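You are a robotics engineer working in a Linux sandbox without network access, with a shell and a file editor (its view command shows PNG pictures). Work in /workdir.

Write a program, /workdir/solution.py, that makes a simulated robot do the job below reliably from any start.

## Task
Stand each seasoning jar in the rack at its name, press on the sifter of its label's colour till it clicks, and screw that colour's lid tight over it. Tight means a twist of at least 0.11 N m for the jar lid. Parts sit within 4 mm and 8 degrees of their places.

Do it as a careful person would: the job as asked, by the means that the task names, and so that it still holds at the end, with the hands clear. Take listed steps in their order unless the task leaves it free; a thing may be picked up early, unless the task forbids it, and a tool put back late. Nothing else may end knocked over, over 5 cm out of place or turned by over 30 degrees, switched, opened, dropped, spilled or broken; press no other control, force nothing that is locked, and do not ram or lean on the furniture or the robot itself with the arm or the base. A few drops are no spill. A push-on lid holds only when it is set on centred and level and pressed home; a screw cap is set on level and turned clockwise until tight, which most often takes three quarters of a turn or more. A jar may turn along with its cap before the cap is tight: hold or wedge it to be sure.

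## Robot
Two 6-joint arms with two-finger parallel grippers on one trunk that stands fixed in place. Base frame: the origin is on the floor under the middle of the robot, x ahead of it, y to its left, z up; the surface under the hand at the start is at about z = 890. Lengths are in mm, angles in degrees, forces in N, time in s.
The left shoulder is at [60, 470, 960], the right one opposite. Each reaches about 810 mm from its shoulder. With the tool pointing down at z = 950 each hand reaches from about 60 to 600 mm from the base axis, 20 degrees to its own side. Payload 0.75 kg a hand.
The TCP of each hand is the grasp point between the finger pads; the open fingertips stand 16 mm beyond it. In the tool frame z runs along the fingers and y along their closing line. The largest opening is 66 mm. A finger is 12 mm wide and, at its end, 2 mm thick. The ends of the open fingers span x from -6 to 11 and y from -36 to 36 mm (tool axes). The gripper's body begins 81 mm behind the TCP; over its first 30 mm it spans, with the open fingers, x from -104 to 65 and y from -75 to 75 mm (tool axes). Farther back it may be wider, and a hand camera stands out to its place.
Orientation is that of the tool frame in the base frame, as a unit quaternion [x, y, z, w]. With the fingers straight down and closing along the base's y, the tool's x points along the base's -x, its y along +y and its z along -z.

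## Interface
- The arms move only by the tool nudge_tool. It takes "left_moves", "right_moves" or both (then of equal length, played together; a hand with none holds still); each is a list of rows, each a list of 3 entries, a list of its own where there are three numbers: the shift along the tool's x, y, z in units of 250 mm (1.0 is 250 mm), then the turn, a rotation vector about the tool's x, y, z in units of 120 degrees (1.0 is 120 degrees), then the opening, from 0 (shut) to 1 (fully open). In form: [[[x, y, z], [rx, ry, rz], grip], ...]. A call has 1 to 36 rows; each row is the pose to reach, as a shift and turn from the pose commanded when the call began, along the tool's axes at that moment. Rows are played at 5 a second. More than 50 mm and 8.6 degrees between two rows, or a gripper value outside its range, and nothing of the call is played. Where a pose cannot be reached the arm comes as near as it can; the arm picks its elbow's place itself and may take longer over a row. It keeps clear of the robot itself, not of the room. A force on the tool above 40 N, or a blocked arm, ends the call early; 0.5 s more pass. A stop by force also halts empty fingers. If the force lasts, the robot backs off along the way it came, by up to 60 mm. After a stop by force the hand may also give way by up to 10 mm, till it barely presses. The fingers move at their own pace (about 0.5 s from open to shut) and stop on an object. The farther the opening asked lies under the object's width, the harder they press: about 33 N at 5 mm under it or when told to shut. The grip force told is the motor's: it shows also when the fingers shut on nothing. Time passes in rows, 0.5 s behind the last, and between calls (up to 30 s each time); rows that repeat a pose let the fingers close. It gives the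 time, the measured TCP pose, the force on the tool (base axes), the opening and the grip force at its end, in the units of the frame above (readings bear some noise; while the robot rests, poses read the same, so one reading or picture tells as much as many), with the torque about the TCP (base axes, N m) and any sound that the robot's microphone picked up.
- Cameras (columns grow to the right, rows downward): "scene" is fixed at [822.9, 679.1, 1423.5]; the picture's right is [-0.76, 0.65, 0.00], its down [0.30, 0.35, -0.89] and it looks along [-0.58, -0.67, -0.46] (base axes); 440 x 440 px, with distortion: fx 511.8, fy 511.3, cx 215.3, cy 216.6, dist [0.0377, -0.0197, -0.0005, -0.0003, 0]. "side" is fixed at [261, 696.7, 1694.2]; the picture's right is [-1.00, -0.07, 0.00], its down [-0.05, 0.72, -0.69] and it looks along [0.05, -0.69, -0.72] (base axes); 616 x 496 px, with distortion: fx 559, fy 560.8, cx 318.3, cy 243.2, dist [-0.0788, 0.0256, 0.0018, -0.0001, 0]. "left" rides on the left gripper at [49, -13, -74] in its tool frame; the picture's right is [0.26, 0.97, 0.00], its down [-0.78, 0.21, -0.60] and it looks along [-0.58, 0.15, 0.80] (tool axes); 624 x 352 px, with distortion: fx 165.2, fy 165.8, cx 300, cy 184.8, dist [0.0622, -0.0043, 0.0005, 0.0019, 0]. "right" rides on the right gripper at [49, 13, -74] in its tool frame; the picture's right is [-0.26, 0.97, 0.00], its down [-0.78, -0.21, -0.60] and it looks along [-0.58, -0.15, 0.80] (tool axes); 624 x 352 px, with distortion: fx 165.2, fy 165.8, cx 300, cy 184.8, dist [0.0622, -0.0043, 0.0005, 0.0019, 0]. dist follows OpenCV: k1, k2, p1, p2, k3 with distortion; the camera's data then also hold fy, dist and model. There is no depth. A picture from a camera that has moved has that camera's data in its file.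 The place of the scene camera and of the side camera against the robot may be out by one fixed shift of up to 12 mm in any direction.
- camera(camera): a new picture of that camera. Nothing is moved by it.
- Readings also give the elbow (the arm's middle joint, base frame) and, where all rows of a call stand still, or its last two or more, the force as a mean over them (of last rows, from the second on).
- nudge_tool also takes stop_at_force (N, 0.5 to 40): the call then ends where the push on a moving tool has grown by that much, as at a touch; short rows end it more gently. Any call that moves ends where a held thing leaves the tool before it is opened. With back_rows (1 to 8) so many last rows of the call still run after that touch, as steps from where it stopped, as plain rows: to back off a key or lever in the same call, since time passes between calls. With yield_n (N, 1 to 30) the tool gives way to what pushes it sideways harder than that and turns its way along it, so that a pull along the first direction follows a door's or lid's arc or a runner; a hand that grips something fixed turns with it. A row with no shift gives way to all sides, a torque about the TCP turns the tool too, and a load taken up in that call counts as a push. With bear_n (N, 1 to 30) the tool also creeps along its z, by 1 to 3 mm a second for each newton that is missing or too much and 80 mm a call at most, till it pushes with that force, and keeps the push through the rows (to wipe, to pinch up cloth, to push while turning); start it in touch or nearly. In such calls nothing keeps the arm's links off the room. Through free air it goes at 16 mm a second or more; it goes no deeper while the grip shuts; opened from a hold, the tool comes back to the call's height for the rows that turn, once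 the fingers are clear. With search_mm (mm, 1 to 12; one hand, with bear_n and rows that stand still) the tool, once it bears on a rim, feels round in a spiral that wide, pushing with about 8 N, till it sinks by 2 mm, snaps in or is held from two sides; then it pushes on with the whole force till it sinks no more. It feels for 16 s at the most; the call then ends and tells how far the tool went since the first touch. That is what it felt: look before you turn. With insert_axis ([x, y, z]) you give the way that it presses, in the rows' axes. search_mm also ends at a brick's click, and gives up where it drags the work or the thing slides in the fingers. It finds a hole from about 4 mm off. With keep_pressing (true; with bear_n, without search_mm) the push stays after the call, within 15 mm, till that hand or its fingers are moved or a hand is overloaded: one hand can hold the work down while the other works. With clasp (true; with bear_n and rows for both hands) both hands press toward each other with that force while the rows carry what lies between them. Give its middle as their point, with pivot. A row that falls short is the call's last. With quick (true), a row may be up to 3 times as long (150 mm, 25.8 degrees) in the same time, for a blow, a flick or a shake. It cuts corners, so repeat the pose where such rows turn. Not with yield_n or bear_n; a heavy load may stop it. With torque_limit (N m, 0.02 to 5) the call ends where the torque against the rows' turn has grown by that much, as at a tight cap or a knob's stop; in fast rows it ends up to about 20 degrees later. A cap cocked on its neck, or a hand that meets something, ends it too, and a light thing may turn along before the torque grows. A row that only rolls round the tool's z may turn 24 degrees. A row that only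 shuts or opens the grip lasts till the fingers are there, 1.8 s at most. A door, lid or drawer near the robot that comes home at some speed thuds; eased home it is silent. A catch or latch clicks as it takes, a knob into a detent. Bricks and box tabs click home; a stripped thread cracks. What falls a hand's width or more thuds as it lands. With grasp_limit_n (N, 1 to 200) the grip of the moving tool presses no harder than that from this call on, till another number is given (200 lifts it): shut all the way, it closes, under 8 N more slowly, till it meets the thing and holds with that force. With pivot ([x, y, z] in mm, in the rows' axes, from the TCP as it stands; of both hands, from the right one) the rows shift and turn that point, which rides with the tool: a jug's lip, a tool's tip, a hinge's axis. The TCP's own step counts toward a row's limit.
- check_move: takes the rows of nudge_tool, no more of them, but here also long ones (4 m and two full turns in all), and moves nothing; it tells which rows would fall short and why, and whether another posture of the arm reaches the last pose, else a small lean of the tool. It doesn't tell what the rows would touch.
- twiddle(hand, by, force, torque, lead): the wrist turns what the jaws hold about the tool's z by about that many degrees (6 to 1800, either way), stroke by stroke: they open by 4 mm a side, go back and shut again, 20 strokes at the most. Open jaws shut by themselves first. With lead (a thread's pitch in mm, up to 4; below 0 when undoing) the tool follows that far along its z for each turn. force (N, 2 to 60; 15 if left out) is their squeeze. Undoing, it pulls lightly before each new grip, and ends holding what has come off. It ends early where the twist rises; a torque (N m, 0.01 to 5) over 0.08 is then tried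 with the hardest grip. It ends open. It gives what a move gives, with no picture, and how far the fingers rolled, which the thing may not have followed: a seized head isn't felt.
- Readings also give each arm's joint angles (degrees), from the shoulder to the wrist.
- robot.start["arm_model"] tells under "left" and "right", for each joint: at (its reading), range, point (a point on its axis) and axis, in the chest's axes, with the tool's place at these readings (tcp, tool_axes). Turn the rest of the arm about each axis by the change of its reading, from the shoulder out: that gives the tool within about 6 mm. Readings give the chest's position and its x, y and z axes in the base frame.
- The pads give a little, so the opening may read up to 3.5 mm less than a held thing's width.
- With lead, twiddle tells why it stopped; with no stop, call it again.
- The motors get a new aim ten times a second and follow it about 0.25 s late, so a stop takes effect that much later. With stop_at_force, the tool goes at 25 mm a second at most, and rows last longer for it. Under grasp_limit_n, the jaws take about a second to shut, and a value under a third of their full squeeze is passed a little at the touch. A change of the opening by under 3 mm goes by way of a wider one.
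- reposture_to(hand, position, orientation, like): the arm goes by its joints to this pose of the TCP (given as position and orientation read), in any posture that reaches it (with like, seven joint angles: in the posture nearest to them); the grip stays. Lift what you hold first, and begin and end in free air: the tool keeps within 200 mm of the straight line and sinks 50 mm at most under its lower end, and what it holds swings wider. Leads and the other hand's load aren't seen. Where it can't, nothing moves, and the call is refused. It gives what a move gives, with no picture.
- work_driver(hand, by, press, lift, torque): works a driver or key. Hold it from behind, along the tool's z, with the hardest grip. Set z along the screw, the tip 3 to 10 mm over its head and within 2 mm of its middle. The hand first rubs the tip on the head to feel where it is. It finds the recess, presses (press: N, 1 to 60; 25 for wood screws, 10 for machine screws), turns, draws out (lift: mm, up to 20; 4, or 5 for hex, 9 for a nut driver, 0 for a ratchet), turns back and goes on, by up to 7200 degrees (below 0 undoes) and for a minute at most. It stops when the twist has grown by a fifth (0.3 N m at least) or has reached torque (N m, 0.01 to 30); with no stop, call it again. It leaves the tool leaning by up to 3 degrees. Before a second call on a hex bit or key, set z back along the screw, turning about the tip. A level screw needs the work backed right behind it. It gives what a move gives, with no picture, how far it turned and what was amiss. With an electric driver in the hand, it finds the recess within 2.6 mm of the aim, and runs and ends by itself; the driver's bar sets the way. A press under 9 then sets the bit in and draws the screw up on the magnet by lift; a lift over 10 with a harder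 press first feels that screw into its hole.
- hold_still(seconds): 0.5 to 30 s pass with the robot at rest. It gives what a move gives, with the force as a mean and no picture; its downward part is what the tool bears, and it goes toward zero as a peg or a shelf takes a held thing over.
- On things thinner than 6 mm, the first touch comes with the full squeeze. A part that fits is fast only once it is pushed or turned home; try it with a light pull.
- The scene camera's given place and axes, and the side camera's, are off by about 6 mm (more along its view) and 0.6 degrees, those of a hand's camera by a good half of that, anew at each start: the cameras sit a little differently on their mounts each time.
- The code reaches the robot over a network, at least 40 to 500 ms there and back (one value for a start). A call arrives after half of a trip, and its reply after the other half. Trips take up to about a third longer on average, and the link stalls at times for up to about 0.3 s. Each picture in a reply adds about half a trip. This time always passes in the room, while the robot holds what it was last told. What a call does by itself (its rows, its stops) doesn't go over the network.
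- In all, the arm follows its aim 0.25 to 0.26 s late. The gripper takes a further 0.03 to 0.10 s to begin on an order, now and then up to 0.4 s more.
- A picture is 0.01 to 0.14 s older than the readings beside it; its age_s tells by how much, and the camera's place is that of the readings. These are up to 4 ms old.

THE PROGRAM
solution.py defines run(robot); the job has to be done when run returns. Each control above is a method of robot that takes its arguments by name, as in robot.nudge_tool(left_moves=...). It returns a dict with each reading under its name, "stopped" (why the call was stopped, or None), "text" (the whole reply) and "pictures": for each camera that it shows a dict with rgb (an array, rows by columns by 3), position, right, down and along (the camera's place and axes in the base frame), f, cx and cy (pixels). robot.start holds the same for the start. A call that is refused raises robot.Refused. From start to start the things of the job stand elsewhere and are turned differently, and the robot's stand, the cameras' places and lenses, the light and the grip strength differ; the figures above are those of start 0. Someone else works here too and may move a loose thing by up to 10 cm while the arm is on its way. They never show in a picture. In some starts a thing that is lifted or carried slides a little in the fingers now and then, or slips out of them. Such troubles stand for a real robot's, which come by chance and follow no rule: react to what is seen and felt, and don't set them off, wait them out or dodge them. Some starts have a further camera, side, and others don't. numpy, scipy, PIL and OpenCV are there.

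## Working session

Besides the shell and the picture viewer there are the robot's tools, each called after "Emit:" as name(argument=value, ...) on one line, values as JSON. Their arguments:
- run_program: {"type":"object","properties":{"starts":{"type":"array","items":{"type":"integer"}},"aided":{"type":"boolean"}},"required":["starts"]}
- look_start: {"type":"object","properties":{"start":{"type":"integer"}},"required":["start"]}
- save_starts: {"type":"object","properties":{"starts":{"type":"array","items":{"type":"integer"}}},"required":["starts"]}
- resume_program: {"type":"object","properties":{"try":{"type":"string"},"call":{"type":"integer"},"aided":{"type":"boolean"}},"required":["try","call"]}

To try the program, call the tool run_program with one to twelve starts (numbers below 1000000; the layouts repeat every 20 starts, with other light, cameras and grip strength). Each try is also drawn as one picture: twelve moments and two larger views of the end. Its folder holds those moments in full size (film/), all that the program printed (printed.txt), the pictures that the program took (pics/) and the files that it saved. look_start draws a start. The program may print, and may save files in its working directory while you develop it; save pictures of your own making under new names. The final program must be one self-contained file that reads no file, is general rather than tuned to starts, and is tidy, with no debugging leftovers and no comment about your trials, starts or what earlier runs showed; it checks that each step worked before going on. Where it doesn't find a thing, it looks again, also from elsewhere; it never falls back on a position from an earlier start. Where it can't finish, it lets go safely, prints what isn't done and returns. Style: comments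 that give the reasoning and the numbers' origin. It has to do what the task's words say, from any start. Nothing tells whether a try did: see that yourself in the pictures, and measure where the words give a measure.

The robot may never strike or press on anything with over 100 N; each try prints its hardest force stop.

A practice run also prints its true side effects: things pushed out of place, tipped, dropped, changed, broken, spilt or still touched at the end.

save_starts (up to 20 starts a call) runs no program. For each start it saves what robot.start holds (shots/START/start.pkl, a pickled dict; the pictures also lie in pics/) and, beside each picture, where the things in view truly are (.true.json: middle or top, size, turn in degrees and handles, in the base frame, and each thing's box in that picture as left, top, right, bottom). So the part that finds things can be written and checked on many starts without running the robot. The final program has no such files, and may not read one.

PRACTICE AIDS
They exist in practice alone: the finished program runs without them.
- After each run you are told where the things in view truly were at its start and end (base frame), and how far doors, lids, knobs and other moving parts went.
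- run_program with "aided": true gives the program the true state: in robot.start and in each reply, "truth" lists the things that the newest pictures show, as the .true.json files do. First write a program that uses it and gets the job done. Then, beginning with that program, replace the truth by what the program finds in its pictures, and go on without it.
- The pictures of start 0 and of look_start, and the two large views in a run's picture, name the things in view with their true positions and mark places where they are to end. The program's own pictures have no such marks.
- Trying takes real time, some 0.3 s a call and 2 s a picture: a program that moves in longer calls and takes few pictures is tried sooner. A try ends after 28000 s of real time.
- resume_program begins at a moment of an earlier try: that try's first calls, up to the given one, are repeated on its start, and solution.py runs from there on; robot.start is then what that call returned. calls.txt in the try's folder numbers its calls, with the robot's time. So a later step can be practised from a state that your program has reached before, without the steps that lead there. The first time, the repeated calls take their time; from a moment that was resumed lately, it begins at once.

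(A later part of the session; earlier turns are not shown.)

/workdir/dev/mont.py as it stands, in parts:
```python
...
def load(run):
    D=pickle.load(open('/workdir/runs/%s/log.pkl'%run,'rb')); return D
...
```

Emit:
run_program(starts=[145,146,147,148,149,150], aided=true)

```text
start 145: the program ran to its end; ended at 646 s after 434 calls; force stops 0; side effects: none; picture: runs/019_start145/film.png
truly, at the start (base frame, mm): seasoning rack middle [547.0, 55.0, 904.0], turned -88.0 degrees; chilli jar middle [492.0, 309.0, 929.0], turned 21.0 degrees; sesame jar middle [415.0, 383.0, 929.0], turned 132.0 degrees; seaweed jar middle [536.0, 402.0, 929.0], turned 37.0 degrees; sea salt jar middle [407.0, 248.0, 929.0], turned -171.0 degrees; jar sifter middle [404.0, 20.0, 896.0], turned -157.0 degrees; jar lid middle [414.0, -299.0, 904.0], turned -156.0 degrees; jar sifter middle [416.0, 172.0, 896.0], turned -60.0 degrees; jar lid middle [563.0, -144.0, 904.0], turned -12.0 degrees; jar sifter middle [462.0, -40.0, 896.0], turned -174.0 degrees; jar lid middle [451.0, -161.0, 904.0], turned 142.0 degrees; jar sifter middle [400.0, 114.0, 896.0], turned 90.0 degrees; jar lid middle [562.0, -292.0, 904.0], turned 91.0 degrees; teaspoon middle [620.0, 300.0, 897.0], turned -90.0 degrees; kitchen scale tare button middle [654.0, 5.0, 909.0], slid to -0.0 (shut 0.0, open 2.0)
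truly, at the end (base frame, mm): seasoning rack middle [547.0, 55.0, 904.0], turned -88.0 degrees; chilli jar middle [553.0, 164.0, 939.0], turned 2.0 degrees; sesame jar middle [554.0, 91.0, 939.0], turned 92.0 degrees; seaweed jar middle [556.0, 20.0, 939.0], turned -89.0 degrees; sea salt jar middle [559.0, -52.0, 939.0], turned 93.0 degrees; jar sifter middle [404.0, 20.0, 896.0], turned -157.0 degrees; jar lid middle [414.0, -299.0, 904.0], turned -156.0 degrees; jar sifter middle [416.0, 172.0, 896.0], turned -60.0 degrees; jar lid middle [563.0, -144.0, 904.0], turned -12.0 degrees; jar sifter middle [462.0, -40.0, 896.0], turned -174.0 degrees; jar lid middle [451.0, -161.0, 904.0], turned 142.0 degrees; jar sifter middle [400.0, 114.0, 896.0], turned 90.0 degrees; jar lid middle [562.0, -292.0, 904.0], turned 91.0 degrees; teaspoon middle [620.0, 300.0, 897.0], turned -90.0 degrees; mug middle [680.0, -330.0, 937.0], turned 110.0 degrees
truly, parts that move: kitchen scale tare button slides from 0 (shut) to 2 (open) mm: -0 at the start, -0 to -0 on the way, -0 at the end; kettle switch turns from 0 (shut) to 14 (open) degrees: 0 at the start, 0 to 0 on the way, 0 at the end; kettle lid turns from 0 (shut) to 82 (open) degrees: -0 at the start, -0 to -0 on the way, -0 at the end; cutlery drawer slides from 0 (shut) to 420 (open) mm: 0 at the start, 0 to 0 on the way, 0 at the end
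67 rack jar blue - the blue jar left the fingers
178 rack jar green - the green jar left the fingers
cpu 31
wall {'nudge_tool': array([ 314.  ,  491.22, 1796.  ]), 'camera': array([120.  , 146.01,   0.  ])}

start 146: the program ran to its end; ended at 1992 s after 743 calls; force stops 0; side effects: sj jar0 on the floor; picture: runs/019_start146/film.png
truly, at the start (base frame, mm): seasoning rack middle [445.0, 9.0, 904.0], turned 88.0 degrees; chilli jar middle [425.0, 240.0, 929.0], turned -89.0 degrees; sesame jar middle [302.0, 360.0, 929.0], turned 113.0 degrees; seaweed jar middle [415.0, 316.0, 929.0], turned -83.0 degrees; sea salt jar middle [322.0, 242.0, 929.0], turned 139.0 degrees; jar sifter middle [286.0, -15.0, 896.0], turned 57.0 degrees; jar lid middle [337.0, -324.0, 904.0], turned -179.0 degrees; jar sifter middle [317.0, 154.0, 896.0], turned -75.0 degrees; jar lid middle [432.0, -220.0, 904.0], turned 21.0 degrees; jar sifter middle [352.0, -70.0, 896.0], turned -116.0 degrees; jar lid middle [300.0, -176.0, 904.0], turned 157.0 degrees; jar sifter middle [353.0, 51.0, 896.0], turned -180.0 degrees; jar lid middle [424.0, -341.0, 904.0], turned 67.0 degrees; kitchen scale tare button middle [554.0, -45.0, 909.0], slid to -0.0 (shut 0.0, open 2.0); teaspoon middle [520.0, 250.0, 897.0], turned -90.0 degrees; cereal bowl middle [590.0, -180.0, 921.0], turned -90.0 degrees
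truly, at the end (base frame, mm): seasoning rack middle [445.0, 9.0, 904.0], turned 88.0 degrees; chilli jar middle [285.0, 68.0, 22.0], turned -26.0 degrees; sesame jar middle [468.0, 182.0, 925.0], turned 95.0 degrees; seaweed jar middle [437.0, 46.0, 939.0], turned -93.0 degrees; sea salt jar middle [440.0, 118.0, 939.0], turned 177.0 degrees; jar sifter middle [286.0, -15.0, 896.0], turned 57.0 degrees; jar lid middle [337.0, -324.0, 904.0], turned -179.0 degrees; jar sifter middle [317.0, 154.0, 896.0], turned -75.0 degrees; jar lid middle [432.0, -220.0, 904.0], turned 21.0 degrees; jar sifter middle [352.0, -70.0, 896.0], turned -116.0 degrees; jar lid middle [300.0, -176.0, 904.0], turned 157.0 degrees; jar sifter middle [353.0, 51.0, 896.0], turned -180.0 degrees; jar lid middle [424.0, -341.0, 904.0], turned 67.0 degrees; mug middle [580.0, -380.0, 937.0], turned 110.0 degrees; teaspoon middle [520.0, 250.0, 897.0], turned -90.0 degrees; cereal bowl middle [590.0, -180.0, 921.0], turned -90.0 degrees
truly, parts that move: kitchen scale tare button slides from 0 (shut) to 2 (open) mm: -0 at the start, -0 to -0 on the way, -0 at the end; kettle switch turns from 0 (shut) to 14 (open) degrees: 0 at the start, 0 to 0 on the way, 0 at the end; kettle lid turns from 0 (shut) to 82 (open) degrees: -0 at the start, -0 to -0 on the way, -0 at the end
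48 rack jar red - the red jar left the fingers
100 rack jar red - it was not found
140 rack jar red - it was not found
180 rack jar red - it was not found
194 rack jar yellow - the yellow jar left the fingers
262 rack jar yellow - it was not found
411 rack jar yellow - it was not found
474 rack jar yellow - it was not found
589 rack jar red - it was not found
629 rack jar red - it was not found
669 rack jar red - it was not found
721 rack jar red - it was not found
742 rack jar yellow - no hand can take the yellow fallen
742 rack jar yellow - no hand can take the yellow fallen
742 rack jar yellow - no hand can take the yellow fallen
742 rack jar yellow - no hand can take the yellow fallen
Not done: the red jar is not in the rack; any later step on it is left out.
Not done: the yellow jar is not in the rack; any later step on it is left out.
cpu 572
wall {'nudge_tool': array([ 412.  , 1159.71, 5041.  ]), 'camera': array([331. , 386.5,   0. ])}

start 147: the program ran to its end; ended at 1270 s after 538 calls; force stops 0; side effects: none; picture: runs/019_start147/film.png
truly, at the start (base frame, mm): seasoning rack middle [439.0, -27.0, 904.0], turned -98.0 degrees; chilli jar middle [406.0, 221.0, 929.0], turned -94.0 degrees; sesame jar middle [354.0, 324.0, 929.0], turned -8.0 degrees; seaweed jar middle [420.0, 312.0, 929.0], turned -92.0 degrees; sea salt jar middle [327.0, 147.0, 929.0], turned -82.0 degrees; jar sifter middle [326.0, -45.0, 896.0], turned -10.0 degrees; jar lid middle [329.0, -341.0, 904.0], turned -11.0 degrees; jar sifter middle [334.0, 210.0, 896.0], turned -177.0 degrees; jar lid middle [429.0, -241.0, 904.0], turned -61.0 degrees; jar sifter middle [323.0, -140.0, 896.0], turned -9.0 degrees; jar lid middle [327.0, -221.0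, 904.0], turned -84.0 degrees; jar sifter middle [321.0, 32.0, 896.0], turned -103.0 degrees; jar lid middle [414.0, -356.0, 904.0], turned 172.0 degrees; cereal bowl middle [590.0, -180.0, 921.0], turned -90.0 degrees; mug middle [580.0, -380.0, 937.0], turned 110.0 degrees; kitchen scale tare button middle [554.0, -45.0, 909.0], slid to -0.0 (shut 0.0, open 2.0)
truly, at the end (base frame, mm): seasoning rack middle [439.0, -27.0, 904.0], turned -98.0 degrees; chilli jar middle [462.0, 78.0, 939.0], turned -98.0 degrees; sesame jar middle [453.0, 7.0, 939.0], turned -8.0 degrees; seaweed jar middle [348.0, 69.0, 919.0], turned -2.0 degrees; sea salt jar middle [432.0, -135.0, 939.0], turned 172.0 degrees; jar sifter middle [326.0, -45.0, 896.0], turned -10.0 degrees; jar lid middle [329.0, -341.0, 904.0], turned -11.0 degrees; jar sifter middle [334.0, 210.0, 896.0], turned -177.0 degrees; jar lid middle [429.0, -241.0, 904.0], turned -61.0 degrees; jar sifter middle [323.0, -140.0, 896.0], turned -9.0 degrees; jar lid middle [323.0, -190.0, 904.0], turned -90.0 degrees; jar sifter middle [321.0, 32.0, 896.0], turned -103.0 degrees; jar lid middle [414.0, -356.0, 904.0], turned 172.0 degrees; mug middle [580.0, -380.0, 937.0], turned 110.0 degrees; teaspoon middle [520.0, 250.0, 897.0], turned -90.0 degrees; kettle switch middle [613.0, 213.0, 928.0], turned to 0.0 degrees (shut 0.0, open 14.0)
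truly, parts that move: kitchen scale tare button slides from 0 (shut) to 2 (open) mm: -0 at the start, -0 to -0 on the way, -0 at the end; kettle switch turns from 0 (shut) to 14 (open) degrees: 0 at the start, 0 to 0 on the way, 0 at the end; kettle lid turns from 0 (shut) to 82 (open) degrees: -0 at the start, -0 to -0 on the way, -0 at the end
52 rack jar blue - the blue jar left the fingers
138 rack jar green - the green jar left the fingers
178 rack jar green - it was not found
230 rack jar green - it was not found
276 rack jar green - it was not found
393 rack jar green - it was not found
451 rack jar green - it was not found
497 rack jar green - it was not found
537 rack jar green - it was not found
Not done: the green jar is not in the rack; any later step on it is left out.
cpu 270
wall {'nudge_tool': array([ 318.  ,  730.95, 3011.  ]), 'camera': array([220.  , 271.82,   0.  ])}

start 148: the program ran to its end; ended at 1666 s after 950 calls; force stops 0; side effects: none; picture: runs/019_start148/film.png
truly, at the start (base frame, mm): seasoning rack middle [513.0, 37.0, 904.0], turned 90.0 degrees; chilli jar middle [544.0, 249.0, 929.0], turned 67.0 degrees; sesame jar middle [438.0, 391.0, 929.0], turned -108.0 degrees; seaweed jar middle [542.0, 354.0, 929.0], turned -18.0 degrees; sea salt jar middle [461.0, 227.0, 929.0], turned 87.0 degrees; jar sifter middle [411.0, 24.0, 896.0], turned -90.0 degrees; jar lid middle [411.0, -363.0, 904.0], turned -57.0 degrees; jar sifter middle [393.0, 173.0, 896.0], turned 113.0 degrees; jar lid middle [467.0, -179.0, 904.0], turned -58.0 degrees; jar sifter middle [411.0, -87.0, 896.0], turned -46.0 degrees; jar lid middle [386.0, -161.0, 904.0], turned 115.0 degrees; jar sifter middle [417.0, 82.0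, 896.0], turned 122.0 degrees; jar lid middle [567.0, -235.0, 904.0], turned 132.0 degrees; kitchen scale tare button middle [654.0, 5.0, 909.0], slid to -0.0 (shut 0.0, open 2.0); cereal bowl middle [690.0, -130.0, 921.0], turned -90.0 degrees; teaspoon middle [620.0, 300.0, 897.0], turned -90.0 degrees
truly, at the end (base frame, mm): seasoning rack middle [513.0, 37.0, 904.0], turned 90.0 degrees; chilli jar middle [522.0, 207.0, 933.0], turned 118.0 degrees; sesame jar middle [501.0, 411.0, 912.0], turned -54.0 degrees; seaweed jar middle [409.0, 320.0, 912.0], turned -150.0 degrees; sea salt jar middle [463.0, 227.0, 929.0], turned 86.0 degrees; jar sifter middle [411.0, 24.0, 896.0], turned -90.0 degrees; jar lid middle [411.0, -363.0, 904.0], turned -57.0 degrees; jar sifter middle [393.0, 173.0, 896.0], turned 113.0 degrees; jar lid middle [467.0, -179.0, 904.0], turned -58.0 degrees; jar sifter middle [411.0, -87.0, 896.0], turned -46.0 degrees; jar lid middle [386.0, -161.0, 904.0], turned 115.0 degrees; jar sifter middle [417.0, 82.0, 896.0], turned 122.0 degrees; jar lid middle [567.0, -235.0, 904.0], turned 132.0 degrees; teaspoon middle [620.0, 300.0, 897.0], turned -90.0 degrees; kettle switch middle [713.0, 263.0, 928.0], turned to 0.0 degrees (shut 0.0, open 14.0); mug middle [680.0, -330.0, 937.0], turned 110.0 degrees
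truly, parts that move: kitchen scale tare button slides from 0 (shut) to 2 (open) mm: -0 at the start, -0 to -0 on the way, -0 at the end; kettle switch turns from 0 (shut) to 14 (open) degrees: 0 at the start, 0 to 0 on the way, 0 at the end; kettle lid turns from 0 (shut) to 82 (open) degrees: -0 at the start, -0 to -0 on the way, -0 at the end
48 rack jar red - the red jar left the fingers
94 rack jar red - it was not found
148 rack jar red - it was not found
188 rack jar red - it was not found
203 rack jar yellow - the yellow jar left the fingers
212 rack jar yellow - no hand can take the yellow fallen
212 rack jar yellow - no hand can take the yellow fallen
212 rack jar yellow - no hand can take the yellow fallen
226 rack jar green - the green jar left the fingers
295 rack jar green - the fingers missed the green fallen
333 rack jar green - the fingers missed the green fallen
366 rack jar green - the fingers missed the green fallen
370 rack jar blue - the blue jar is not where it was thought to be
409 rack jar blue - the fingers missed the blue jar
440 rack jar blue - the fingers missed the blue jar
462 rack jar blue - the fingers missed the blue jar
510 rack jar red - it was not found
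557 rack jar red - it was not found
610 rack jar red - it was not found
663 rack jar red - it was not found
694 rack jar yellow - the fingers missed the yellow fallen
722 rack jar yellow - the fingers missed the yellow fallen
751 rack jar yellow - the fingers missed the yellow fallen
782 rack jar yellow - the fingers missed the yellow fallen
786 rack jar green - the green fallen is not where it was thought to be
815 rack jar green - the fingers missed the green fallen
849 rack jar green - the fingers missed the green fallen
884 rack jar green - the fingers missed the green fallen
888 rack jar blue - the blue jar is not where it was thought to be
934 rack jar blue - it was not found
949 rack jar blue - no hand can take the blue fallen
949 rack jar blue - no hand can take the blue fallen
Not done: the red jar is not in the rack; any later step on it is left out.
Not done: the yellow jar is not in the rack; any later step on it is left out.
Not done: the green jar is not in the rack; any later step on it is left out.
Not done: the blue jar is not in the rack; any later step on it is left out.
cpu 191
wall {'nudge_tool': array([  675.  ,   993.39, 11302.  ]), 'camera': array([275.  , 345.35,   0.  ])}

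start 149: the program ran to its end; ended at 459 s after 300 calls; force stops 0; side effects: none; picture: runs/019_start149/film.png
truly, at the start (base frame, mm): seasoning rack middle [469.0, -18.0, 904.0], turned -92.0 degrees; chilli jar middle [510.0, 215.0, 929.0], turned -5.0 degrees; sesame jar middle [417.0, 177.0, 929.0], turned 50.0 degrees; seaweed jar middle [446.0, 316.0, 929.0], turned 159.0 degrees; sea salt jar middle [345.0, 209.0, 929.0], turned 8.0 degrees; jar sifter middle [374.0, -77.0, 896.0], turned -111.0 degrees; jar lid middle [373.0, -408.0, 904.0], turned 77.0 degrees; jar sifter middle [359.0, 76.0, 896.0], turned 85.0 degrees; jar lid middle [425.0, -260.0, 904.0], turned 23.0 degrees; jar sifter middle [378.0, -158.0, 896.0], turned -63.0 degrees; jar lid middle [346.0, -255.0, 904.0], turned -20.0 degrees; jar sifter middle [338.0, 1.0, 896.0], turned 131.0 degrees; jar lid middle [490.0, -342.0, 904.0], turned 171.0 degrees; teaspoon middle [570.0, 200.0, 897.0], turned -90.0 degrees; cereal bowl middle [640.0, -230.0, 921.0], turned -90.0 degrees; kitchen scale tare button middle [604.0, -95.0, 909.0], slid to -0.0 (shut 0.0, open 2.0)
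truly, at the end (base frame, mm): seasoning rack middle [469.0, -18.0, 904.0], turned -92.0 degrees; chilli jar middle [481.0, 90.0, 939.0], turned -2.0 degrees; sesame jar middle [479.0, 17.0, 939.0], turned -2.0 degrees; seaweed jar middle [476.0, -56.0, 939.0], turned -3.0 degrees; sea salt jar middle [473.0, -127.0, 939.0], turned -2.0 degrees; jar sifter middle [374.0, -77.0, 896.0], turned -111.0 degrees; jar lid middle [373.0, -408.0, 904.0], turned 77.0 degrees; jar sifter middle [359.0, 76.0, 896.0], turned 85.0 degrees; jar lid middle [425.0, -260.0, 904.0], turned 23.0 degrees; jar sifter middle [378.0, -158.0, 896.0], turned -63.0 degrees; jar lid middle [350.0, -211.0, 904.0], turned -20.0 degrees; jar sifter middle [338.0, 1.0, 896.0], turned 131.0 degrees; jar lid middle [490.0, -342.0, 904.0], turned 171.0 degrees; mug middle [630.0, -430.0, 937.0], turned 110.0 degrees; teaspoon middle [570.0, 200.0, 897.0], turned -90.0 degrees; cereal bowl middle [640.0, -230.0, 921.0], turned -90.0 degrees
truly, parts that move: kitchen scale tare button slides from 0 (shut) to 2 (open) mm: -0 at the start, -0 to -0 on the way, -0 at the end; kettle switch turns from 0 (shut) to 14 (open) degrees: 0 at the start, 0 to 0 on the way, 0 at the end; kettle lid turns from 0 (shut) to 82 (open) degrees: -0 at the start, -0 to -0 on the way, -0 at the end; cutlery drawer slides from 0 (shut) to 420 (open) mm: 0 at the start, 0 to 0 on the way, 0 at the end
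71 rack jar blue - the blue jar left the fingers
144 rack jar green - the green jar left the fingers
cpu 26
wall {'nudge_tool': array([ 213.  ,  351.73, 1317.  ]), 'camera': array([ 87.  , 100.48,   0.  ])}

start 150: the program ran to its end; ended at 1514 s after 686 calls; force stops 0; side effects: none; picture: runs/019_start150/film.png
truly, at the start (base frame, mm): seasoning rack middle [472.0, 9.0, 904.0], turned -81.0 degrees; chilli jar middle [430.0, 205.0, 929.0], turned -82.0 degrees; sesame jar middle [367.0, 314.0, 929.0], turned 100.0 degrees; seaweed jar middle [502.0, 261.0, 929.0], turned -131.0 degrees; sea salt jar middle [359.0, 150.0, 929.0], turned 41.0 degrees; jar sifter middle [360.0, -102.0, 896.0], turned 66.0 degrees; jar lid middle [372.0, -395.0, 904.0], turned -167.0 degrees; jar sifter middle [349.0, 73.0, 896.0], turned 151.0 degrees; jar lid middle [524.0, -240.0, 904.0], turned 156.0 degrees; jar sifter middle [350.0, -166.0, 896.0], turned 69.0 degrees; jar lid middle [429.0, -233.0, 904.0], turned -142.0 degrees; jar sifter middle [369.0, -20.0, 896.0], turned -20.0 degrees; jar lid middle [473.0, -325.0, 904.0], turned 112.0 degrees; teaspoon middle [570.0, 200.0, 897.0], turned -90.0 degrees; kitchen scale tare button middle [604.0, -95.0, 909.0], slid to -0.0 (shut 0.0, open 2.0); cereal bowl middle [640.0, -230.0, 921.0], turned -90.0 degrees
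truly, at the end (base frame, mm): seasoning rack middle [472.0, 9.0, 904.0], turned -81.0 degrees; chilli jar middle [462.0, 118.0, 939.0], turned -81.0 degrees; sesame jar middle [475.0, 46.0, 939.0], turned 99.0 degrees; seaweed jar middle [487.0, -24.0, 939.0], turned -81.0 degrees; sea salt jar middle [432.0, -265.0, 927.0], turned 43.0 degrees; jar sifter middle [360.0, -102.0, 896.0], turned 66.0 degrees; jar lid middle [372.0, -395.0, 904.0], turned -167.0 degrees; jar sifter middle [349.0, 73.0, 896.0], turned 151.0 degrees; jar lid middle [524.0, -240.0, 904.0], turned 156.0 degrees; jar sifter middle [350.0, -166.0, 896.0], turned 69.0 degrees; jar lid middle [433.0, -213.0, 904.0], turned -146.0 degrees; jar sifter middle [369.0, -20.0, 896.0], turned -20.0 degrees; jar lid middle [473.0, -325.0, 904.0], turned 112.0 degrees; teaspoon middle [570.0, 200.0, 897.0], turned -90.0 degrees; mug middle [630.0, -430.0, 937.0], turned 110.0 degrees; cereal bowl middle [640.0, -230.0, 921.0], turned -90.0 degrees
truly, parts that move: kitchen scale tare button slides from 0 (shut) to 2 (open) mm: -0 at the start, -0 to -0 on the way, -0 at the end; kettle switch turns from 0 (shut) to 14 (open) degrees: 0 at the start, 0 to 0 on the way, 0 at the end; kettle lid turns from 0 (shut) to 82 (open) degrees: -0 at the start, -0 to -0 on the way, -0 at the end
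47 rack jar blue - the blue jar left the fingers
112 rack jar blue - it was not found
176 rack jar blue - it was not found
248 rack jar blue - it was not found
262 rack jar green - the green jar left the fingers
475 rack jar blue - it was not found
533 rack jar blue - it was not found
605 rack jar blue - it was not found
685 rack jar blue - it was not found
Not done: the blue jar is not in the rack; any later step on it is left out.
cpu 383
wall {'nudge_tool': array([ 399. ,  915.6, 4490. ]), 'camera': array([287.  , 305.15,   0.  ])}
```

```bash
cd /workdir && for s in 145 146 147 148 149 150; do echo "#### $s"; grep -E "TOPPLE|TROUBLE|stand_up|shut|=====|set_down" runs/019_start$s/trace.txt | cut -c1-150 | head -48; done
```

```text
#### 145
34 ===== rack_jar blue time 56.3
41 shut 36.0 33.3
43 -- set_down left 
60 shut 35.5 33.3
62 TOPPLE (508.7 -224.6 916.0 y99.7 t38.0) way 165.76158227284475
67 !!TROUBLE rack_jar the blue jar left the fingers
68 ===== rack_jar blue time 113.2
77 -- stand_up blue fallen
84 shut 43.2 33.2
86 -- set_down right 
96 -- stand_up blue fallen
106 shut 36.0 33.1
108 -- set_down left 
128 shut 36.0 32.8
164 ===== rack_jar green time 269.6
171 shut 36.1 33.6
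173 TOPPLE (444.7 223.4 916.0 y43.3 t38.0) way 331.2080116842298
178 !!TROUBLE rack_jar the green jar left the fingers
179 ===== rack_jar green time 299.6
187 -- stand_up green fallen
193 shut 43.2 33.1
195 -- set_down left 
205 -- stand_up green fallen
212 shut 43.3 32.8
214 -- set_down left 
225 -- stand_up green fallen
236 shut 35.9 33.0
238 -- set_down right 
258 shut 35.7 32.8
276 ===== rack_jar yellow time 465.8
283 shut 35.7 33.5
401 ===== rack_jar red time 604.1
408 shut 35.5 33.0
#### 146
34 ===== rack_jar red time 59.6
41 shut 35.6 33.0
43 TOPPLE (299.6 76.2 916.0 y23.1 t38.0) way 310.92890676969074
48 !!TROUBLE rack_jar the red jar left the fingers
49 ===== rack_jar red time 88.6
100 !!TROUBLE rack_jar it was not found
100 ===== rack_jar red time 208.5
140 !!TROUBLE rack_jar it was not found
140 ===== rack_jar red time 289.0
180 !!TROUBLE rack_jar it was not found
180 ===== rack_jar yellow time 370.4
187 shut 35.7 33.0
189 TOPPLE (395.6 212.2 916.0 y112.2 t38.0) way 13.519523182568465
194 !!TROUBLE rack_jar the yellow jar left the fingers
195 ===== rack_jar yellow time 397.4
262 !!TROUBLE rack_jar it was not found
262 ===== rack_jar yellow time 611.3
411 !!TROUBLE rack_jar it was not found
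411 ===== rack_jar yellow time 1097.3
474 !!TROUBLE rack_jar it was not found
474 ===== rack_jar green time 1296.9
481 shut 35.6 33.1
503 ===== rack_jar blue time 1349.2
509 shut 35.7 32.5
536 ===== rack_jar red time 1412.7
589 !!TROUBLE rack_jar it was not found
589 ===== rack_jar red time 1569.2
629 !!TROUBLE rack_jar it was not found
629 ===== rack_jar red time 1667.2
669 !!TROUBLE rack_jar it was not found
669 ===== rack_jar red time 1774.0
721 !!TROUBLE rack_jar it was not found
721 ===== rack_jar yellow time 1925.6
742 -- stand_up yellow fallen
742 !!TROUBLE rack_jar no hand can take the yellow fallen
742 ===== rack_jar yellow time 1987.6
742 -- stand_up yellow fallen
742 !!TROUBLE rack_jar no hand can take the yellow fallen
742 ===== rack_jar yellow time 1987.6
742 -- stand_up yellow fallen
742 !!TROUBLE rack_jar no hand can take the yellow fallen
742 ===== rack_jar yellow time 1987.6
742 -- stand_up yellow fallen
742 !!TROUBLE rack_jar no hand can take the yellow fallen
#### 147
34 ===== rack_jar blue time 62.7
45 shut 35.6 24.8
47 TOPPLE (375.5 -301.6 916.0 y45.1 t38.0) way 240.86897889169416
52 !!TROUBLE rack_jar the blue jar left the fingers
53 ===== rack_jar blue time 100.2
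62 -- stand_up blue fallen
70 shut 43.6 24.6
72 -- set_down right 
83 -- stand_up blue fallen
90 shut 36.0 25.0
92 -- set_down right 
108 shut 36.2 25.2
124 ===== rack_jar green time 233.5
131 shut 35.7 24.9
133 TOPPLE (351.5 130.4 916.0 y37.8 t38.0) way 355.21908811041254
138 !!TROUBLE rack_jar the green jar left the fingers
139 ===== rack_jar green time 265.9
178 !!TROUBLE rack_jar it was not found
178 ===== rack_jar green time 356.8
230 !!TROUBLE rack_jar it was not found
230 ===== rack_jar green time 502.9
276 !!TROUBLE rack_jar it was not found
276 ===== rack_jar yellow time 634.0
286 shut 35.9 25.0
304 ===== rack_jar red time 683.4
310 shut 35.3 24.8
354 ===== rack_jar green time 770.0
393 !!TROUBLE rack_jar it was not found
393 ===== rack_jar green time 863.3
451 !!TROUBLE rack_jar it was not found
451 ===== rack_jar green time 1035.4
497 !!TROUBLE rack_jar it was not found
497 ===== rack_jar green time 1169.2
537 !!TROUBLE rack_jar it was not found
#### 148
34 ===== rack_jar red time 66.7
45 shut 35.9 33.3
47 -- set_down left 
48 !!TROUBLE rack_jar the red jar left the fingers
49 ===== rack_jar red time 95.8
94 !!TROUBLE rack_jar it was not found
94 ===== rack_jar red time 203.6
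148 !!TROUBLE rack_jar it was not found
148 ===== rack_jar red time 346.0
188 !!TROUBLE rack_jar it was not found
188 ===== rack_jar yellow time 438.6
196 shut 35.5 33.3
198 TOPPLE (457.1 390.9 916.0 y119.9 t38.0) way 132.24865727687967
203 !!TROUBLE rack_jar the yellow jar left the fingers
204 ===== rack_jar yellow time 472.4
212 -- stand_up yellow fallen
212 !!TROUBLE rack_jar no hand can take the yellow fallen
212 ===== rack_jar yellow time 496.4
212 -- stand_up yellow fallen
212 !!TROUBLE rack_jar no hand can take the yellow fallen
212 ===== rack_jar yellow time 496.4
212 -- stand_up yellow fallen
212 !!TROUBLE rack_jar no hand can take the yellow fallen
212 ===== rack_jar green time 496.4
219 shut 35.8 33.1
221 TOPPLE (457.1 318.9 916.0 y-11.5 t38.0) way 284.01194525957294
226 !!TROUBLE rack_jar the green jar left the fingers
227 ===== rack_jar green time 526.4
235 -- stand_up green fallen
241 shut 43.3 33.1
243 -- set_down left 
253 -- stand_up green fallen
259 shut 43.0 32.9
262 -- set_down left 
273 -- stand_up green fallen
295 shut 28.6 32.7
295 !!TROUBLE rack_jar the fingers missed the green fallen
297 ===== rack_jar green time 690.5
302 -- stand_up green fallen
333 shut 0.0 24.0
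333 !!TROUBLE rack_jar the fingers missed the green fallen
334 ===== rack_jar green time 748.9
338 -- stand_up green fallen
366 shut 0.2 25.8
366 !!TROUBLE rack_jar the fingers missed the green fallen
368 ===== rack_jar blue time 795.5
370 !!TROUBLE rack_jar the blue jar is not where it was thought to be
370 ===== rack_jar blue time 797.3
#### 149
34 ===== rack_jar blue time 56.0
43 shut 35.4 32.9
45 -- set_down left 
64 shut 35.6 33.5
66 TOPPLE (388.4 -347.9 916.0 y45.4 t38.0) way 212.88232258948966
71 !!TROUBLE rack_jar the blue jar left the fingers
72 ===== rack_jar blue time 119.0
81 -- stand_up blue fallen
89 shut 36.4 33.5
91 -- set_down right 
106 shut 35.7 33.1
129 ===== rack_jar green time 213.9
137 shut 35.4 32.9
139 TOPPLE (436.4 260.1 916.0 y15.7 t38.0) way 181.15150706337272
144 !!TROUBLE rack_jar the green jar left the fingers
145 ===== rack_jar green time 243.6
153 -- stand_up green fallen
160 shut 35.8 33.2
162 -- set_down left 
180 shut 35.6 33.4
243 ===== rack_jar yellow time 381.3
254 shut 35.6 32.9
272 ===== rack_jar red time 421.5
282 shut 35.3 32.3
#### 150
34 ===== rack_jar blue time 51.9
40 shut 36.0 26.8
42 TOPPLE (399.9 -288.9 916.0 y38.6 t38.0) way 132.49095315014432
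47 !!TROUBLE rack_jar the blue jar left the fingers
48 ===== rack_jar blue time 77.2
112 !!TROUBLE rack_jar it was not found
112 ===== rack_jar blue time 236.0
176 !!TROUBLE rack_jar it was not found
176 ===== rack_jar blue time 395.1
248 !!TROUBLE rack_jar it was not found
248 ===== rack_jar green time 573.7
255 shut 35.9 27.0
257 TOPPLE (351.9 215.1 916.0 y46.3 t38.0) way 328.5069869603127
262 !!TROUBLE rack_jar the green jar left the fingers
263 ===== rack_jar green time 598.8
271 -- stand_up green fallen
278 shut 43.4 27.2
280 -- set_down left 
294 -- stand_up green fallen
316 shut 35.9 27.0
318 -- set_down left 
336 shut 35.8 26.4
353 ===== rack_jar yellow time 768.5
359 shut 36.1 27.5
387 ===== rack_jar red time 810.0
395 shut 35.9 26.7
412 ===== rack_jar blue time 836.8
475 !!TROUBLE rack_jar it was not found
475 ===== rack_jar blue time 981.3
533 !!TROUBLE rack_jar it was not found
533 ===== rack_jar blue time 1115.1
605 !!TROUBLE rack_jar it was not found
605 ===== rack_jar blue time 1306.3
685 !!TROUBLE rack_jar it was not found
```

View /workdir/runs/019_start148/film.png

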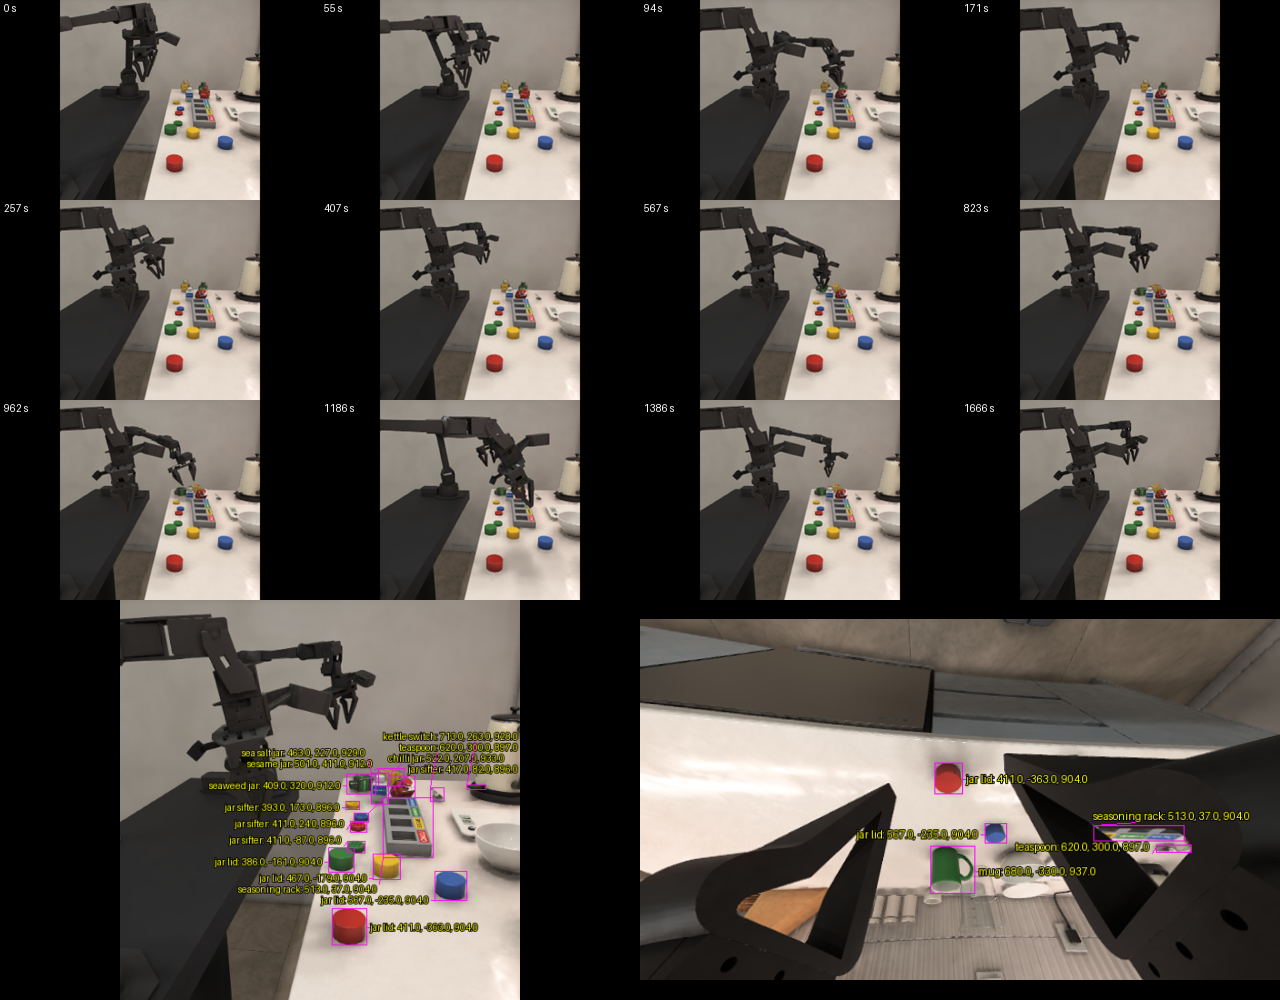

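```bash
cd /workdir && awk '$1>=253 && $1<=340' runs/019_start148/trace.txt | cut -c1-200; cat dev/rp.py dev/ov3.py; python3 - <<'EOF'
import pickle
D=pickle.load(open('/workdir/runs/019_start148/log.pkl','rb'))
for i in list(range(272,300)):
    n,kw,r=D['log'][i]
    if n!='camera': print(i,n,len(kw.get('left_moves',[])),r['left_position'],r['left_joint angles'],r['stopped'], [l for l in r['text'].split('\n') if 'short' in l or 'reach' in l][:1])
EOF
```

```text
253 look l bJ8/5 gF9/10 yF8/10
253 -- stand_up green fallen
253 -- pick left green fallen 
255 look l bJ8/10 gF8/10 yF8/10
255    at (414.4 362.0 890.0 y30.6 t0.0) e-t [-0.6  4.   0. ] z912.0 y-150.0 t90 pinch [ 6.   0.8 64.9]
256 settle 0.2 stretch 516
258 look l gF9/10 yF9/10
258    at (414.6 362.2 890.0 y31.1 t0.0) e-t [-0.4  4.2  0. ] z912.0 y-150.0 t90 pinch [32.4  1.4 21.3]
258 settle 0.8 stretch 502
259 shut 43.0 32.9
261 look l bJ7/4 gF1/10 yF9/10 | (413.9 362.0 907.9 y31.1 t0.3) e-t [-7.  -3.  17.9] z912.0 y139.0 t90
262 look l bJ7/4 gF9/10 yF9/10 | (421.2 368.6 891.3 y29.4 t1.1) e-t [0.5 3.3 1.3] z912.0 y144.0 t90
262 -- set_down left 
264 look l yS6/2 bJ8/10 gF9/10 yF8/10 | (409.6 320.7 905.2 y-149.5 t0.5) e-t [0.5 3.6 1.2] z926.0 y142.0 t91
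264 settle 0.8 stretch 500
265 dip 12.2 (407.0 321.2 892.4 y-149.4 t1.3) e-t [0.5 4.  1.4] z913.0 y49.0 t89 F [-5.3, 0.8, 0.0]
266 dip 3.9 (406.8 320.8 891.6 y-149.5 t1.7) e-t [1.4 3.7 0.6] z913.0 y32.0 t89 F [-6.2, 1.4, 3.6]
267 dip 3.1 (406.6 320.9 891.6 y-149.6 t1.8) e-t [1.2 3.7 0.6] z913.0 y33.0 t89 F [2.0, 0.2, 8.0]
268 dip 3.1 (406.7 320.5 891.5 y-149.6 t1.8) e-t [1.3 3.4 1.5] z912.0 y29.0 t89 F [-1.2, 1.6, 10.3]
269 look l bJ8/10 gF9/10 yF7/3 | (406.7 320.5 891.2 y-149.6 t1.7) e-t [1.3 3.3 1.2] z912.0 y29.0 t89
269 -- release left   
273 look l yS8/5 bJ8/8 gF8/10 yF8/10
273 -- stand_up green fallen
273 -- pick left green fallen 
276 look l sR9/9 yS8/8 bS8/10 rS7/4 bJ8/10 gF8/10 yF8/10
276    at (407.1 320.2 890.0 y-149.0 t0.0) e-t [1.1 3.2 0. ] z912.0 y-150.0 t90 pinch [ -4.9   7.  110.5]
283 settle 10.5 stretch 265
285 look l sR8/8 yS7/5 bS7/10 rS5/4 bJ9/10 gF8/9
285    at (407.0 320.7 890.0 y-149.3 t0.0) e-t [1.  3.7 0. ] z912.0 y-150.0 t90 pinch [21.9  0.2 66.6]
294 settle 5.7 stretch 309
295 shut 28.6 32.7
295 !!TROUBLE rack_jar the fingers missed the green fallen
297 ===== rack_jar green time 690.5
297 -- look_at  
300 look l yS7/6 bJ8/9 gF7/10 yF7/10
300 -- look_at  
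302 look l sR6/1 yS7/8 bJ8/8 gF8/10 yF7/10
302 -- stand_up green fallen
302 -- pick left green fallen 
304 look l yS7/8 bJ7/7 gF8/10 yF7/10
304    at (409.1 323.1 890.0 y30.2 t0.0) e-t [0.1 3.1 0. ] z912.0 y-150.0 t90 pinch [-42.4  39.8 162. ]
315 settle 22.0 stretch 407
318 look l yS8/8 gF8/10 yF7/7
318    at (409.3 323.0 890.0 y30.2 t0.0) e-t [0.3 3.  0. ] z912.0 y-150.0 t90 pinch [ -4.2  42.5 140.5]
332 settle 50.3 stretch 439
333 shut 0.0 24.0
333 !!TROUBLE rack_jar the fingers missed the green fallen
334 ===== rack_jar green time 748.9
334 -- look_at  
336 look l yS7/6 gF8/7 yF8/10
336 -- look_at  
338 look l yS7/6 gF8/7 yF8/10
338 -- stand_up green fallen
338 -- pick left green fallen 
340 look l yS7/6 gF8/7 yF8/10
340    at (409.5 322.8 890.0 y30.1 t0.0) e-t [0.5 2.8 0. ] z912.0 y-150.0 t90 pinch [ 25.8  55.1 122. ]
# replay a run with its own solution.py; exec this, add hooks, then call go()
import sys,pickle; argv=sys.argv[1:]; RUN=argv[0]
exec(compile(open('/workdir/runs/%s/solution.py'%RUN).read(),'sol','exec'))
_s=open('/workdir/dev/core.py').read(); exec(_s[_s.index('def tcp'):])
_s=open('/workdir/dev/replay.py').read(); exec(_s[_s.index('class End'):])
r=Replay(RUN)
def go():
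    try: run(r)
    except End: pass
# overlay with the run's own code: ov3.py RUN n1,n2 [x0,y0,x1,y1] [zoom]
exec(open('/workdir/dev/rp.py').read())
want=[int(a) for a in argv[1].split(',')]; ims=[]; K=int(argv[3]) if len(argv)>3 else 2
_pic=Arm.picture
def pic(s): s.view=_pic(s); return s.view
Arm.picture=pic
_look=Bench.look
def look(s,a):
    _look(s,a); n=len(r.log)
    if n in want:
        raw=np.clip(a.view.rgb*200,0,255).astype(np.uint8)
        im=draw(a.view,raw,[t for t in s.things() if t.shown]+[a.fingers],s.things()+[a.fingers],K)
        if len(argv)>2: x0,y0,x1,y1=[K*int(x) for x in argv[2].split(',')]; im=im[y0:y1,x0:x1].copy()
        cv2.putText(im,str(n),(5,30),0,1,(0,255,255),2); ims.append(im)
    if n>=max(want): raise End()
Bench.look=look
go()
nc=2 if ims[0].shape[1]>560 else 3
while len(ims)%nc: ims.append(ims[0]*0)
M=np.vstack([np.hstack(ims[i:i+nc]) for i in range(0,len(ims),nc)])
if M.shape[1]>1700: M=cv2.resize(M,None,fx=1700/M.shape[1],fy=1700/M.shape[1],interpolation=cv2.INTER_AREA)
cv2.imwrite('/tmp/m_%s.png'%RUN[-3:],M)
273 nudge_tool 36 [407.1, 322.5, 1008.8] [22.1, -18.5, 0.0, 129.7, 4.0, 25.8, 173.9] None ['left hand out of reach, approached as far as the arm can: row 34 (row 34: joint 6 at its end (1 is at the shoulder); short by 6.0 mm and 7.0 degrees)']
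274 nudge_tool 18 [407.0, 322.7, 1008.6] [22.1, -18.5, 0.0, 129.8, 3.9, 25.8, 174.0] None ['left hand out of reach, approached as far as the arm can: row 1 (row 1: joint 6 at its end (1 is at the shoulder); short by 3.0 mm and 4.0 degrees)']
276 nudge_tool 35 [405.3, 324.0, 1005.7] [22.1, -18.7, 0.0, 130.6, 3.9, 25.1, 174.0] None ['left hand out of reach, approached as far as the arm can: row 4 (row 4: joint 6 at its end (1 is at the shoulder); short by 4.0 mm and 2.0 degrees)']
277 nudge_tool 28 [399.1, 323.5, 996.6] [21.4, -18.8, 0.0, 132.2, 9.0, 24.6, 174.0] None ['left hand out of reach, approached as far as the arm can: row 7 (row 7: joint 6 at its end (1 is at the shoulder); short by 4.0 mm and 1.0 degrees)']
278 nudge_tool 31 [395.8, 321.2, 992.6] [21.0, -18.8, 0.0, 133.1, 13.3, 23.9, 173.9] None ['left hand out of reach, approached as far as the arm can: row 7 (row 7: joint 6 at its end (1 is at the shoulder); short by 3.0 mm and 1.0 degrees)']
279 nudge_tool 28 [391.6, 321.4, 984.6] [20.7, -18.8, 0.0, 134.9, 16.8, 22.5, 173.8] None ['left hand out of reach, approached as far as the arm can: row 8 (row 8: joint 6 at its end (1 is at the shoulder); short by 3.0 mm and 1.0 degrees)']
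280 nudge_tool 25 [388.6, 318.8, 981.4] [20.5, -18.8, 0.0, 135.7, 20.6, 22.1, 173.8] None ['left hand out of reach, approached as far as the arm can: row 7 (row 7: joint 6 at its end (1 is at the shoulder); short by 3.0 mm and 1.0 degrees)']
281 nudge_tool 23 [385.4, 317.0, 976.0] [20.5, -18.8, 0.0, 137.3, 25.2, 20.1, 173.7] None ['left hand out of reach, approached as far as the arm can: row 9 (row 9: joint 6 at its end (1 is at the shoulder); short by 3.0 mm and 1.0 degrees)']
282 nudge_tool 19 [382.7, 316.0, 970.5] [20.5, -18.7, 0.0, 138.8, 29.6, 18.5, 173.6] None ['left hand out of reach, approached as far as the arm can: row 10 (row 10: joint 6 at its end (1 is at the shoulder); short by 3.0 mm and 1.0 degrees)']
283 nudge_tool 29 [382.6, 316.7, 966.3] [20.5, -18.3, 0.0, 139.3, 30.6, 17.5, 173.5] None ['left hand out of reach, approached as far as the arm can: row 5 (row 5: joint 6 at its end (1 is at the shoulder); short by 4.0 mm and 4.0 degrees)']
285 nudge_tool 29 [383.1, 318.4, 963.1] [20.5, -18.0, 0.0, 139.8, 30.5, 16.6, 173.4] None ['left hand out of reach, approached as far as the arm can: row 4 (row 4: joint 6 at its end (1 is at the shoulder); short by 5.0 mm and 2.0 degrees)']
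286 nudge_tool 36 [372.6, 307.8, 933.4] [27.8, -15.3, 0.0, 147.1, 47.7, -1.0, 174.5] None []
287 nudge_tool 10 [367.8, 301.3, 930.9] [30.7, -15.0, 0.0, 148.1, 51.1, -4.5, 175.4] None []
288 nudge_tool 22 [371.4, 315.1, 914.2] [35.4, -10.9, 0.0, 150.6, 58.6, -18.7, 170.9] None []
289 nudge_tool 36 [368.6, 316.3, 909.4] [42.7, -8.1, 0.0, 148.3, 81.9, -29.1, 153.7] None []
290 nudge_tool 36 [354.6, 316.4, 902.8] [50.8, -3.6, 0.0, 142.5, 106.1, -43.2, 136.8] None []
291 nudge_tool 1 [354.7, 316.3, 902.8] [50.8, -3.6, 0.0, 142.4, 106.1, -43.3, 136.8] None []
292 nudge_tool 22 [352.4, 309.2, 898.6] [52.5, 1.6, 0.0, 134.0, 121.5, -51.9, 125.1] None []
293 nudge_tool 10 [359.6, 304.7, 904.3] [51.9, 3.5, 0.0, 129.3, 125.8, -55.5, 119.5] None []
294 nudge_tool 2 [360.1, 304.6, 904.7] [51.8, 3.7, 0.0, 128.9, 126.2, -56.0, 119.1] None []
295 nudge_tool 2 [360.9, 304.5, 904.9] [51.8, 3.8, 0.0, 128.9, 125.9, -56.1, 119.2] None []
296 nudge_tool 11 [361.7, 301.6, 994.3] [51.9, -5.7, 0.0, 119.7, 134.1, -68.2, 101.7] None []
297 nudge_tool 36 [349.5, 328.4, 1067.7] [28.8, -19.8, 0.0, 111.2, 175.3, -68.8, 166.4] None ['left hand out of reach, approached as far as the arm can: row 30 (row 30: joint 4 at its end (1 is at the shoulder); short by 4.0 mm and 4.0 degrees)']
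298 nudge_tool 4 [349.3, 328.2, 1068.8] [28.7, -20.1, 0.0, 111.4, 175.4, -68.5, 168.9] None []
```

```bash
cd /workdir && export OMP_NUM_THREADS=1 OPENBLAS_NUM_THREADS=1; cat dev/core.py | head -60; cat dev/replay.py; python3 - <<'EOF'
import pickle,cv2,numpy as np
ims=[]
for run,first,name in (('019_start148',48,'chilli jar'),('019_start150',47,'sea salt jar'),('019_start147',138,'seaweed jar'),('019_start146',194,'sesame jar')):
    D=pickle.load(open('/workdir/runs/%s/log.pkl'%run,'rb')); row=[]
    for i in range(first,first+70):
        n,kw,r=D['log'][i]
        if n=='camera':
            t=[t for t in r.get('truth',[]) if t['name']==name]
            if not t: continue
            t=t[0]
            if not row: print(run,i,t)
            p=list(r['pictures'].values())[0]; im=cv2.imdecode(p['png'],1)[...,::-1]
            v=np.array(t['centre'])-p['position']; d=np.linalg.norm(v)
            if d>300: continue
            u=int(p['cx']+p['f']*(v@p['right'])/(v@p['along'])); w=int(p['cy']+p['f']*(v@p['down'])/(v@p['along']))
            big=cv2.copyMakeBorder(im,200,200,200,200,0)
            if not(-100<u<720 and -100<w<450): continue
            c=cv2.resize(big[w+150:w+250,u+150:u+250],None,fx=2.7,fy=2.7,interpolation=cv2.INTER_CUBIC); cv2.putText(c,'%d d%d'%(i,d),(3,18),0,.6,(0,255,255),2); row.append(c)
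    row=(row+[row[0]*0]*6)[:6]; ims.append(np.hstack(row))
cv2.imwrite('/tmp/lean.png',np.vstack(ims))
EOF
```

```text
import glob,pickle,time,sys
for f in sorted(glob.glob('/workdir/src/[a-w]_*.py')): exec(compile(open(f).read(),f,'exec'))
np.set_printoptions(precision=2,suppress=True,linewidth=200)
NAMES={'chil':'red','sesa':'yellow','seaw':'green','sea ':'blue'}
def world(truth):
    T=[]; n={'jar lid':0,'jar sifter':0}
    for t in truth:
        if t['name']=='seasoning rack': T.append(Rack(list(HUES),standing(t['centre'],t['yaw']*DEG)))
        elif t['name'] in n:
            T.append((Lid if 'lid' in t['name'] else Sifter)(list(HUES)[n[t['name']]],standing(t['centre']))); n[t['name']]+=1
        elif t['name'].endswith(' jar'): T.append(Jar(NAMES[t['name'][:4]],standing(t['centre'],t['yaw']*DEG)))
    return T
def tcp(r,h):
    T=pose(at=r[h+'_position']); T[:3,:3]=Rotation.from_quat(r[h+'_orientation']).as_matrix(); return T
def draw(view,raw,things,screens,k=2):
    im=cv2.resize(np.ascontiguousarray(raw[...,::-1]),None,fx=k,fy=k,interpolation=cv2.INTER_CUBIC); im=(255*(im/255.)**.8).astype(np.uint8)
    for t in things:
        s=Sight(view,t,screens)
        if not s.share: continue
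        d,ok=s.offsets(np.zeros(6))
        for uv,o,e in zip(view.project(s.points),ok,d):
            x,y=np.round((uv+.5)*k-.5).astype(int); im[y:y+2,x:x+2]=(0,255,0) if o and abs(e)<1 else (255,0,255)
    return im
exec(open('/workdir/dev/core.py').read())
class End(Exception): pass
class Replay:
    class Refused(Exception): pass
    def __init__(s,run):
        D=pickle.load(open('/workdir/runs/%s/log.pkl'%run,'rb')); s.start=D['start']; s.old=D['log']; s.n=0; s.last_truth=s.start.get('truth'); s.log=[]; s.arms={}; s.last=None; s.slips=0
        _i=Arm.__init__
        def init(a,*x): _i(a,*x); s.arms[a.side]=a
        Arm.__init__=init
    def pop(s):
        if s.n>=len(s.old): raise End()
        e=s.old[s.n]; s.n+=1; s.log.append(e)
        c=dict(e[2]); c['pictures']={k:dict(p,rgb=cv2.imdecode(p['png'],1)) for k,p in c.get('pictures',{}).items()}
        s.last_truth=c.get('truth',s.last_truth)
        if e[0]!='camera': s.last=c
        return c
    def __getattr__(s,name):
        def call(**kw):
            if s.n>=len(s.old): raise End()
            while name=='camera' and s.old[s.n][0]!=name:
                k=s.old[s.n][1]; s.slips+=1; s.arms['left' if 'left_moves' in k else 'right'].take(s.pop())
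                if s.n>=len(s.old): raise End()
            if s.old[s.n][0]!=name:
                s.slips+=1
                if s.slips>400: print('lost'); raise End()
                return dict(s.last,heard=None)
            if name=='camera' and s.old[s.n][1]['camera']!=kw['camera']: print('diverged',s.n); raise End()
            return s.pop()
        return call
LAY=pickle.load(open('/workdir/dev/lay.pkl','rb'))
019_start148 50 {'name': 'chilli jar', 'centre': [521.0, 207.0, 933.0], 'size': [44.0, 44.0, 78.0], 'yaw': 120.0, 'tilt': 38, 'foot_top_z': [888.0, 977.0]}
019_start150 49 {'name': 'sea salt jar', 'centre': [432.0, -265.0, 927.0], 'size': [44.0, 44.0, 78.0], 'yaw': 43.0, 'tilt': 59, 'foot_top_z': [888.0, 966.0]}
019_start147 140 {'name': 'seaweed jar', 'centre': [348.0, 69.0, 919.0], 'size': [44.0, 44.0, 78.0], 'yaw': -2.0, 'tilt': 90, 'foot_top_z': [888.0, 950.0]}
019_start146 196 {'name': 'sesame jar', 'centre': [413.0, 183.0, 928.0], 'size': [44.0, 44.0, 78.0], 'yaw': 104.0, 'tilt': 56, 'foot_top_z': [888.0, 968.0]}
```

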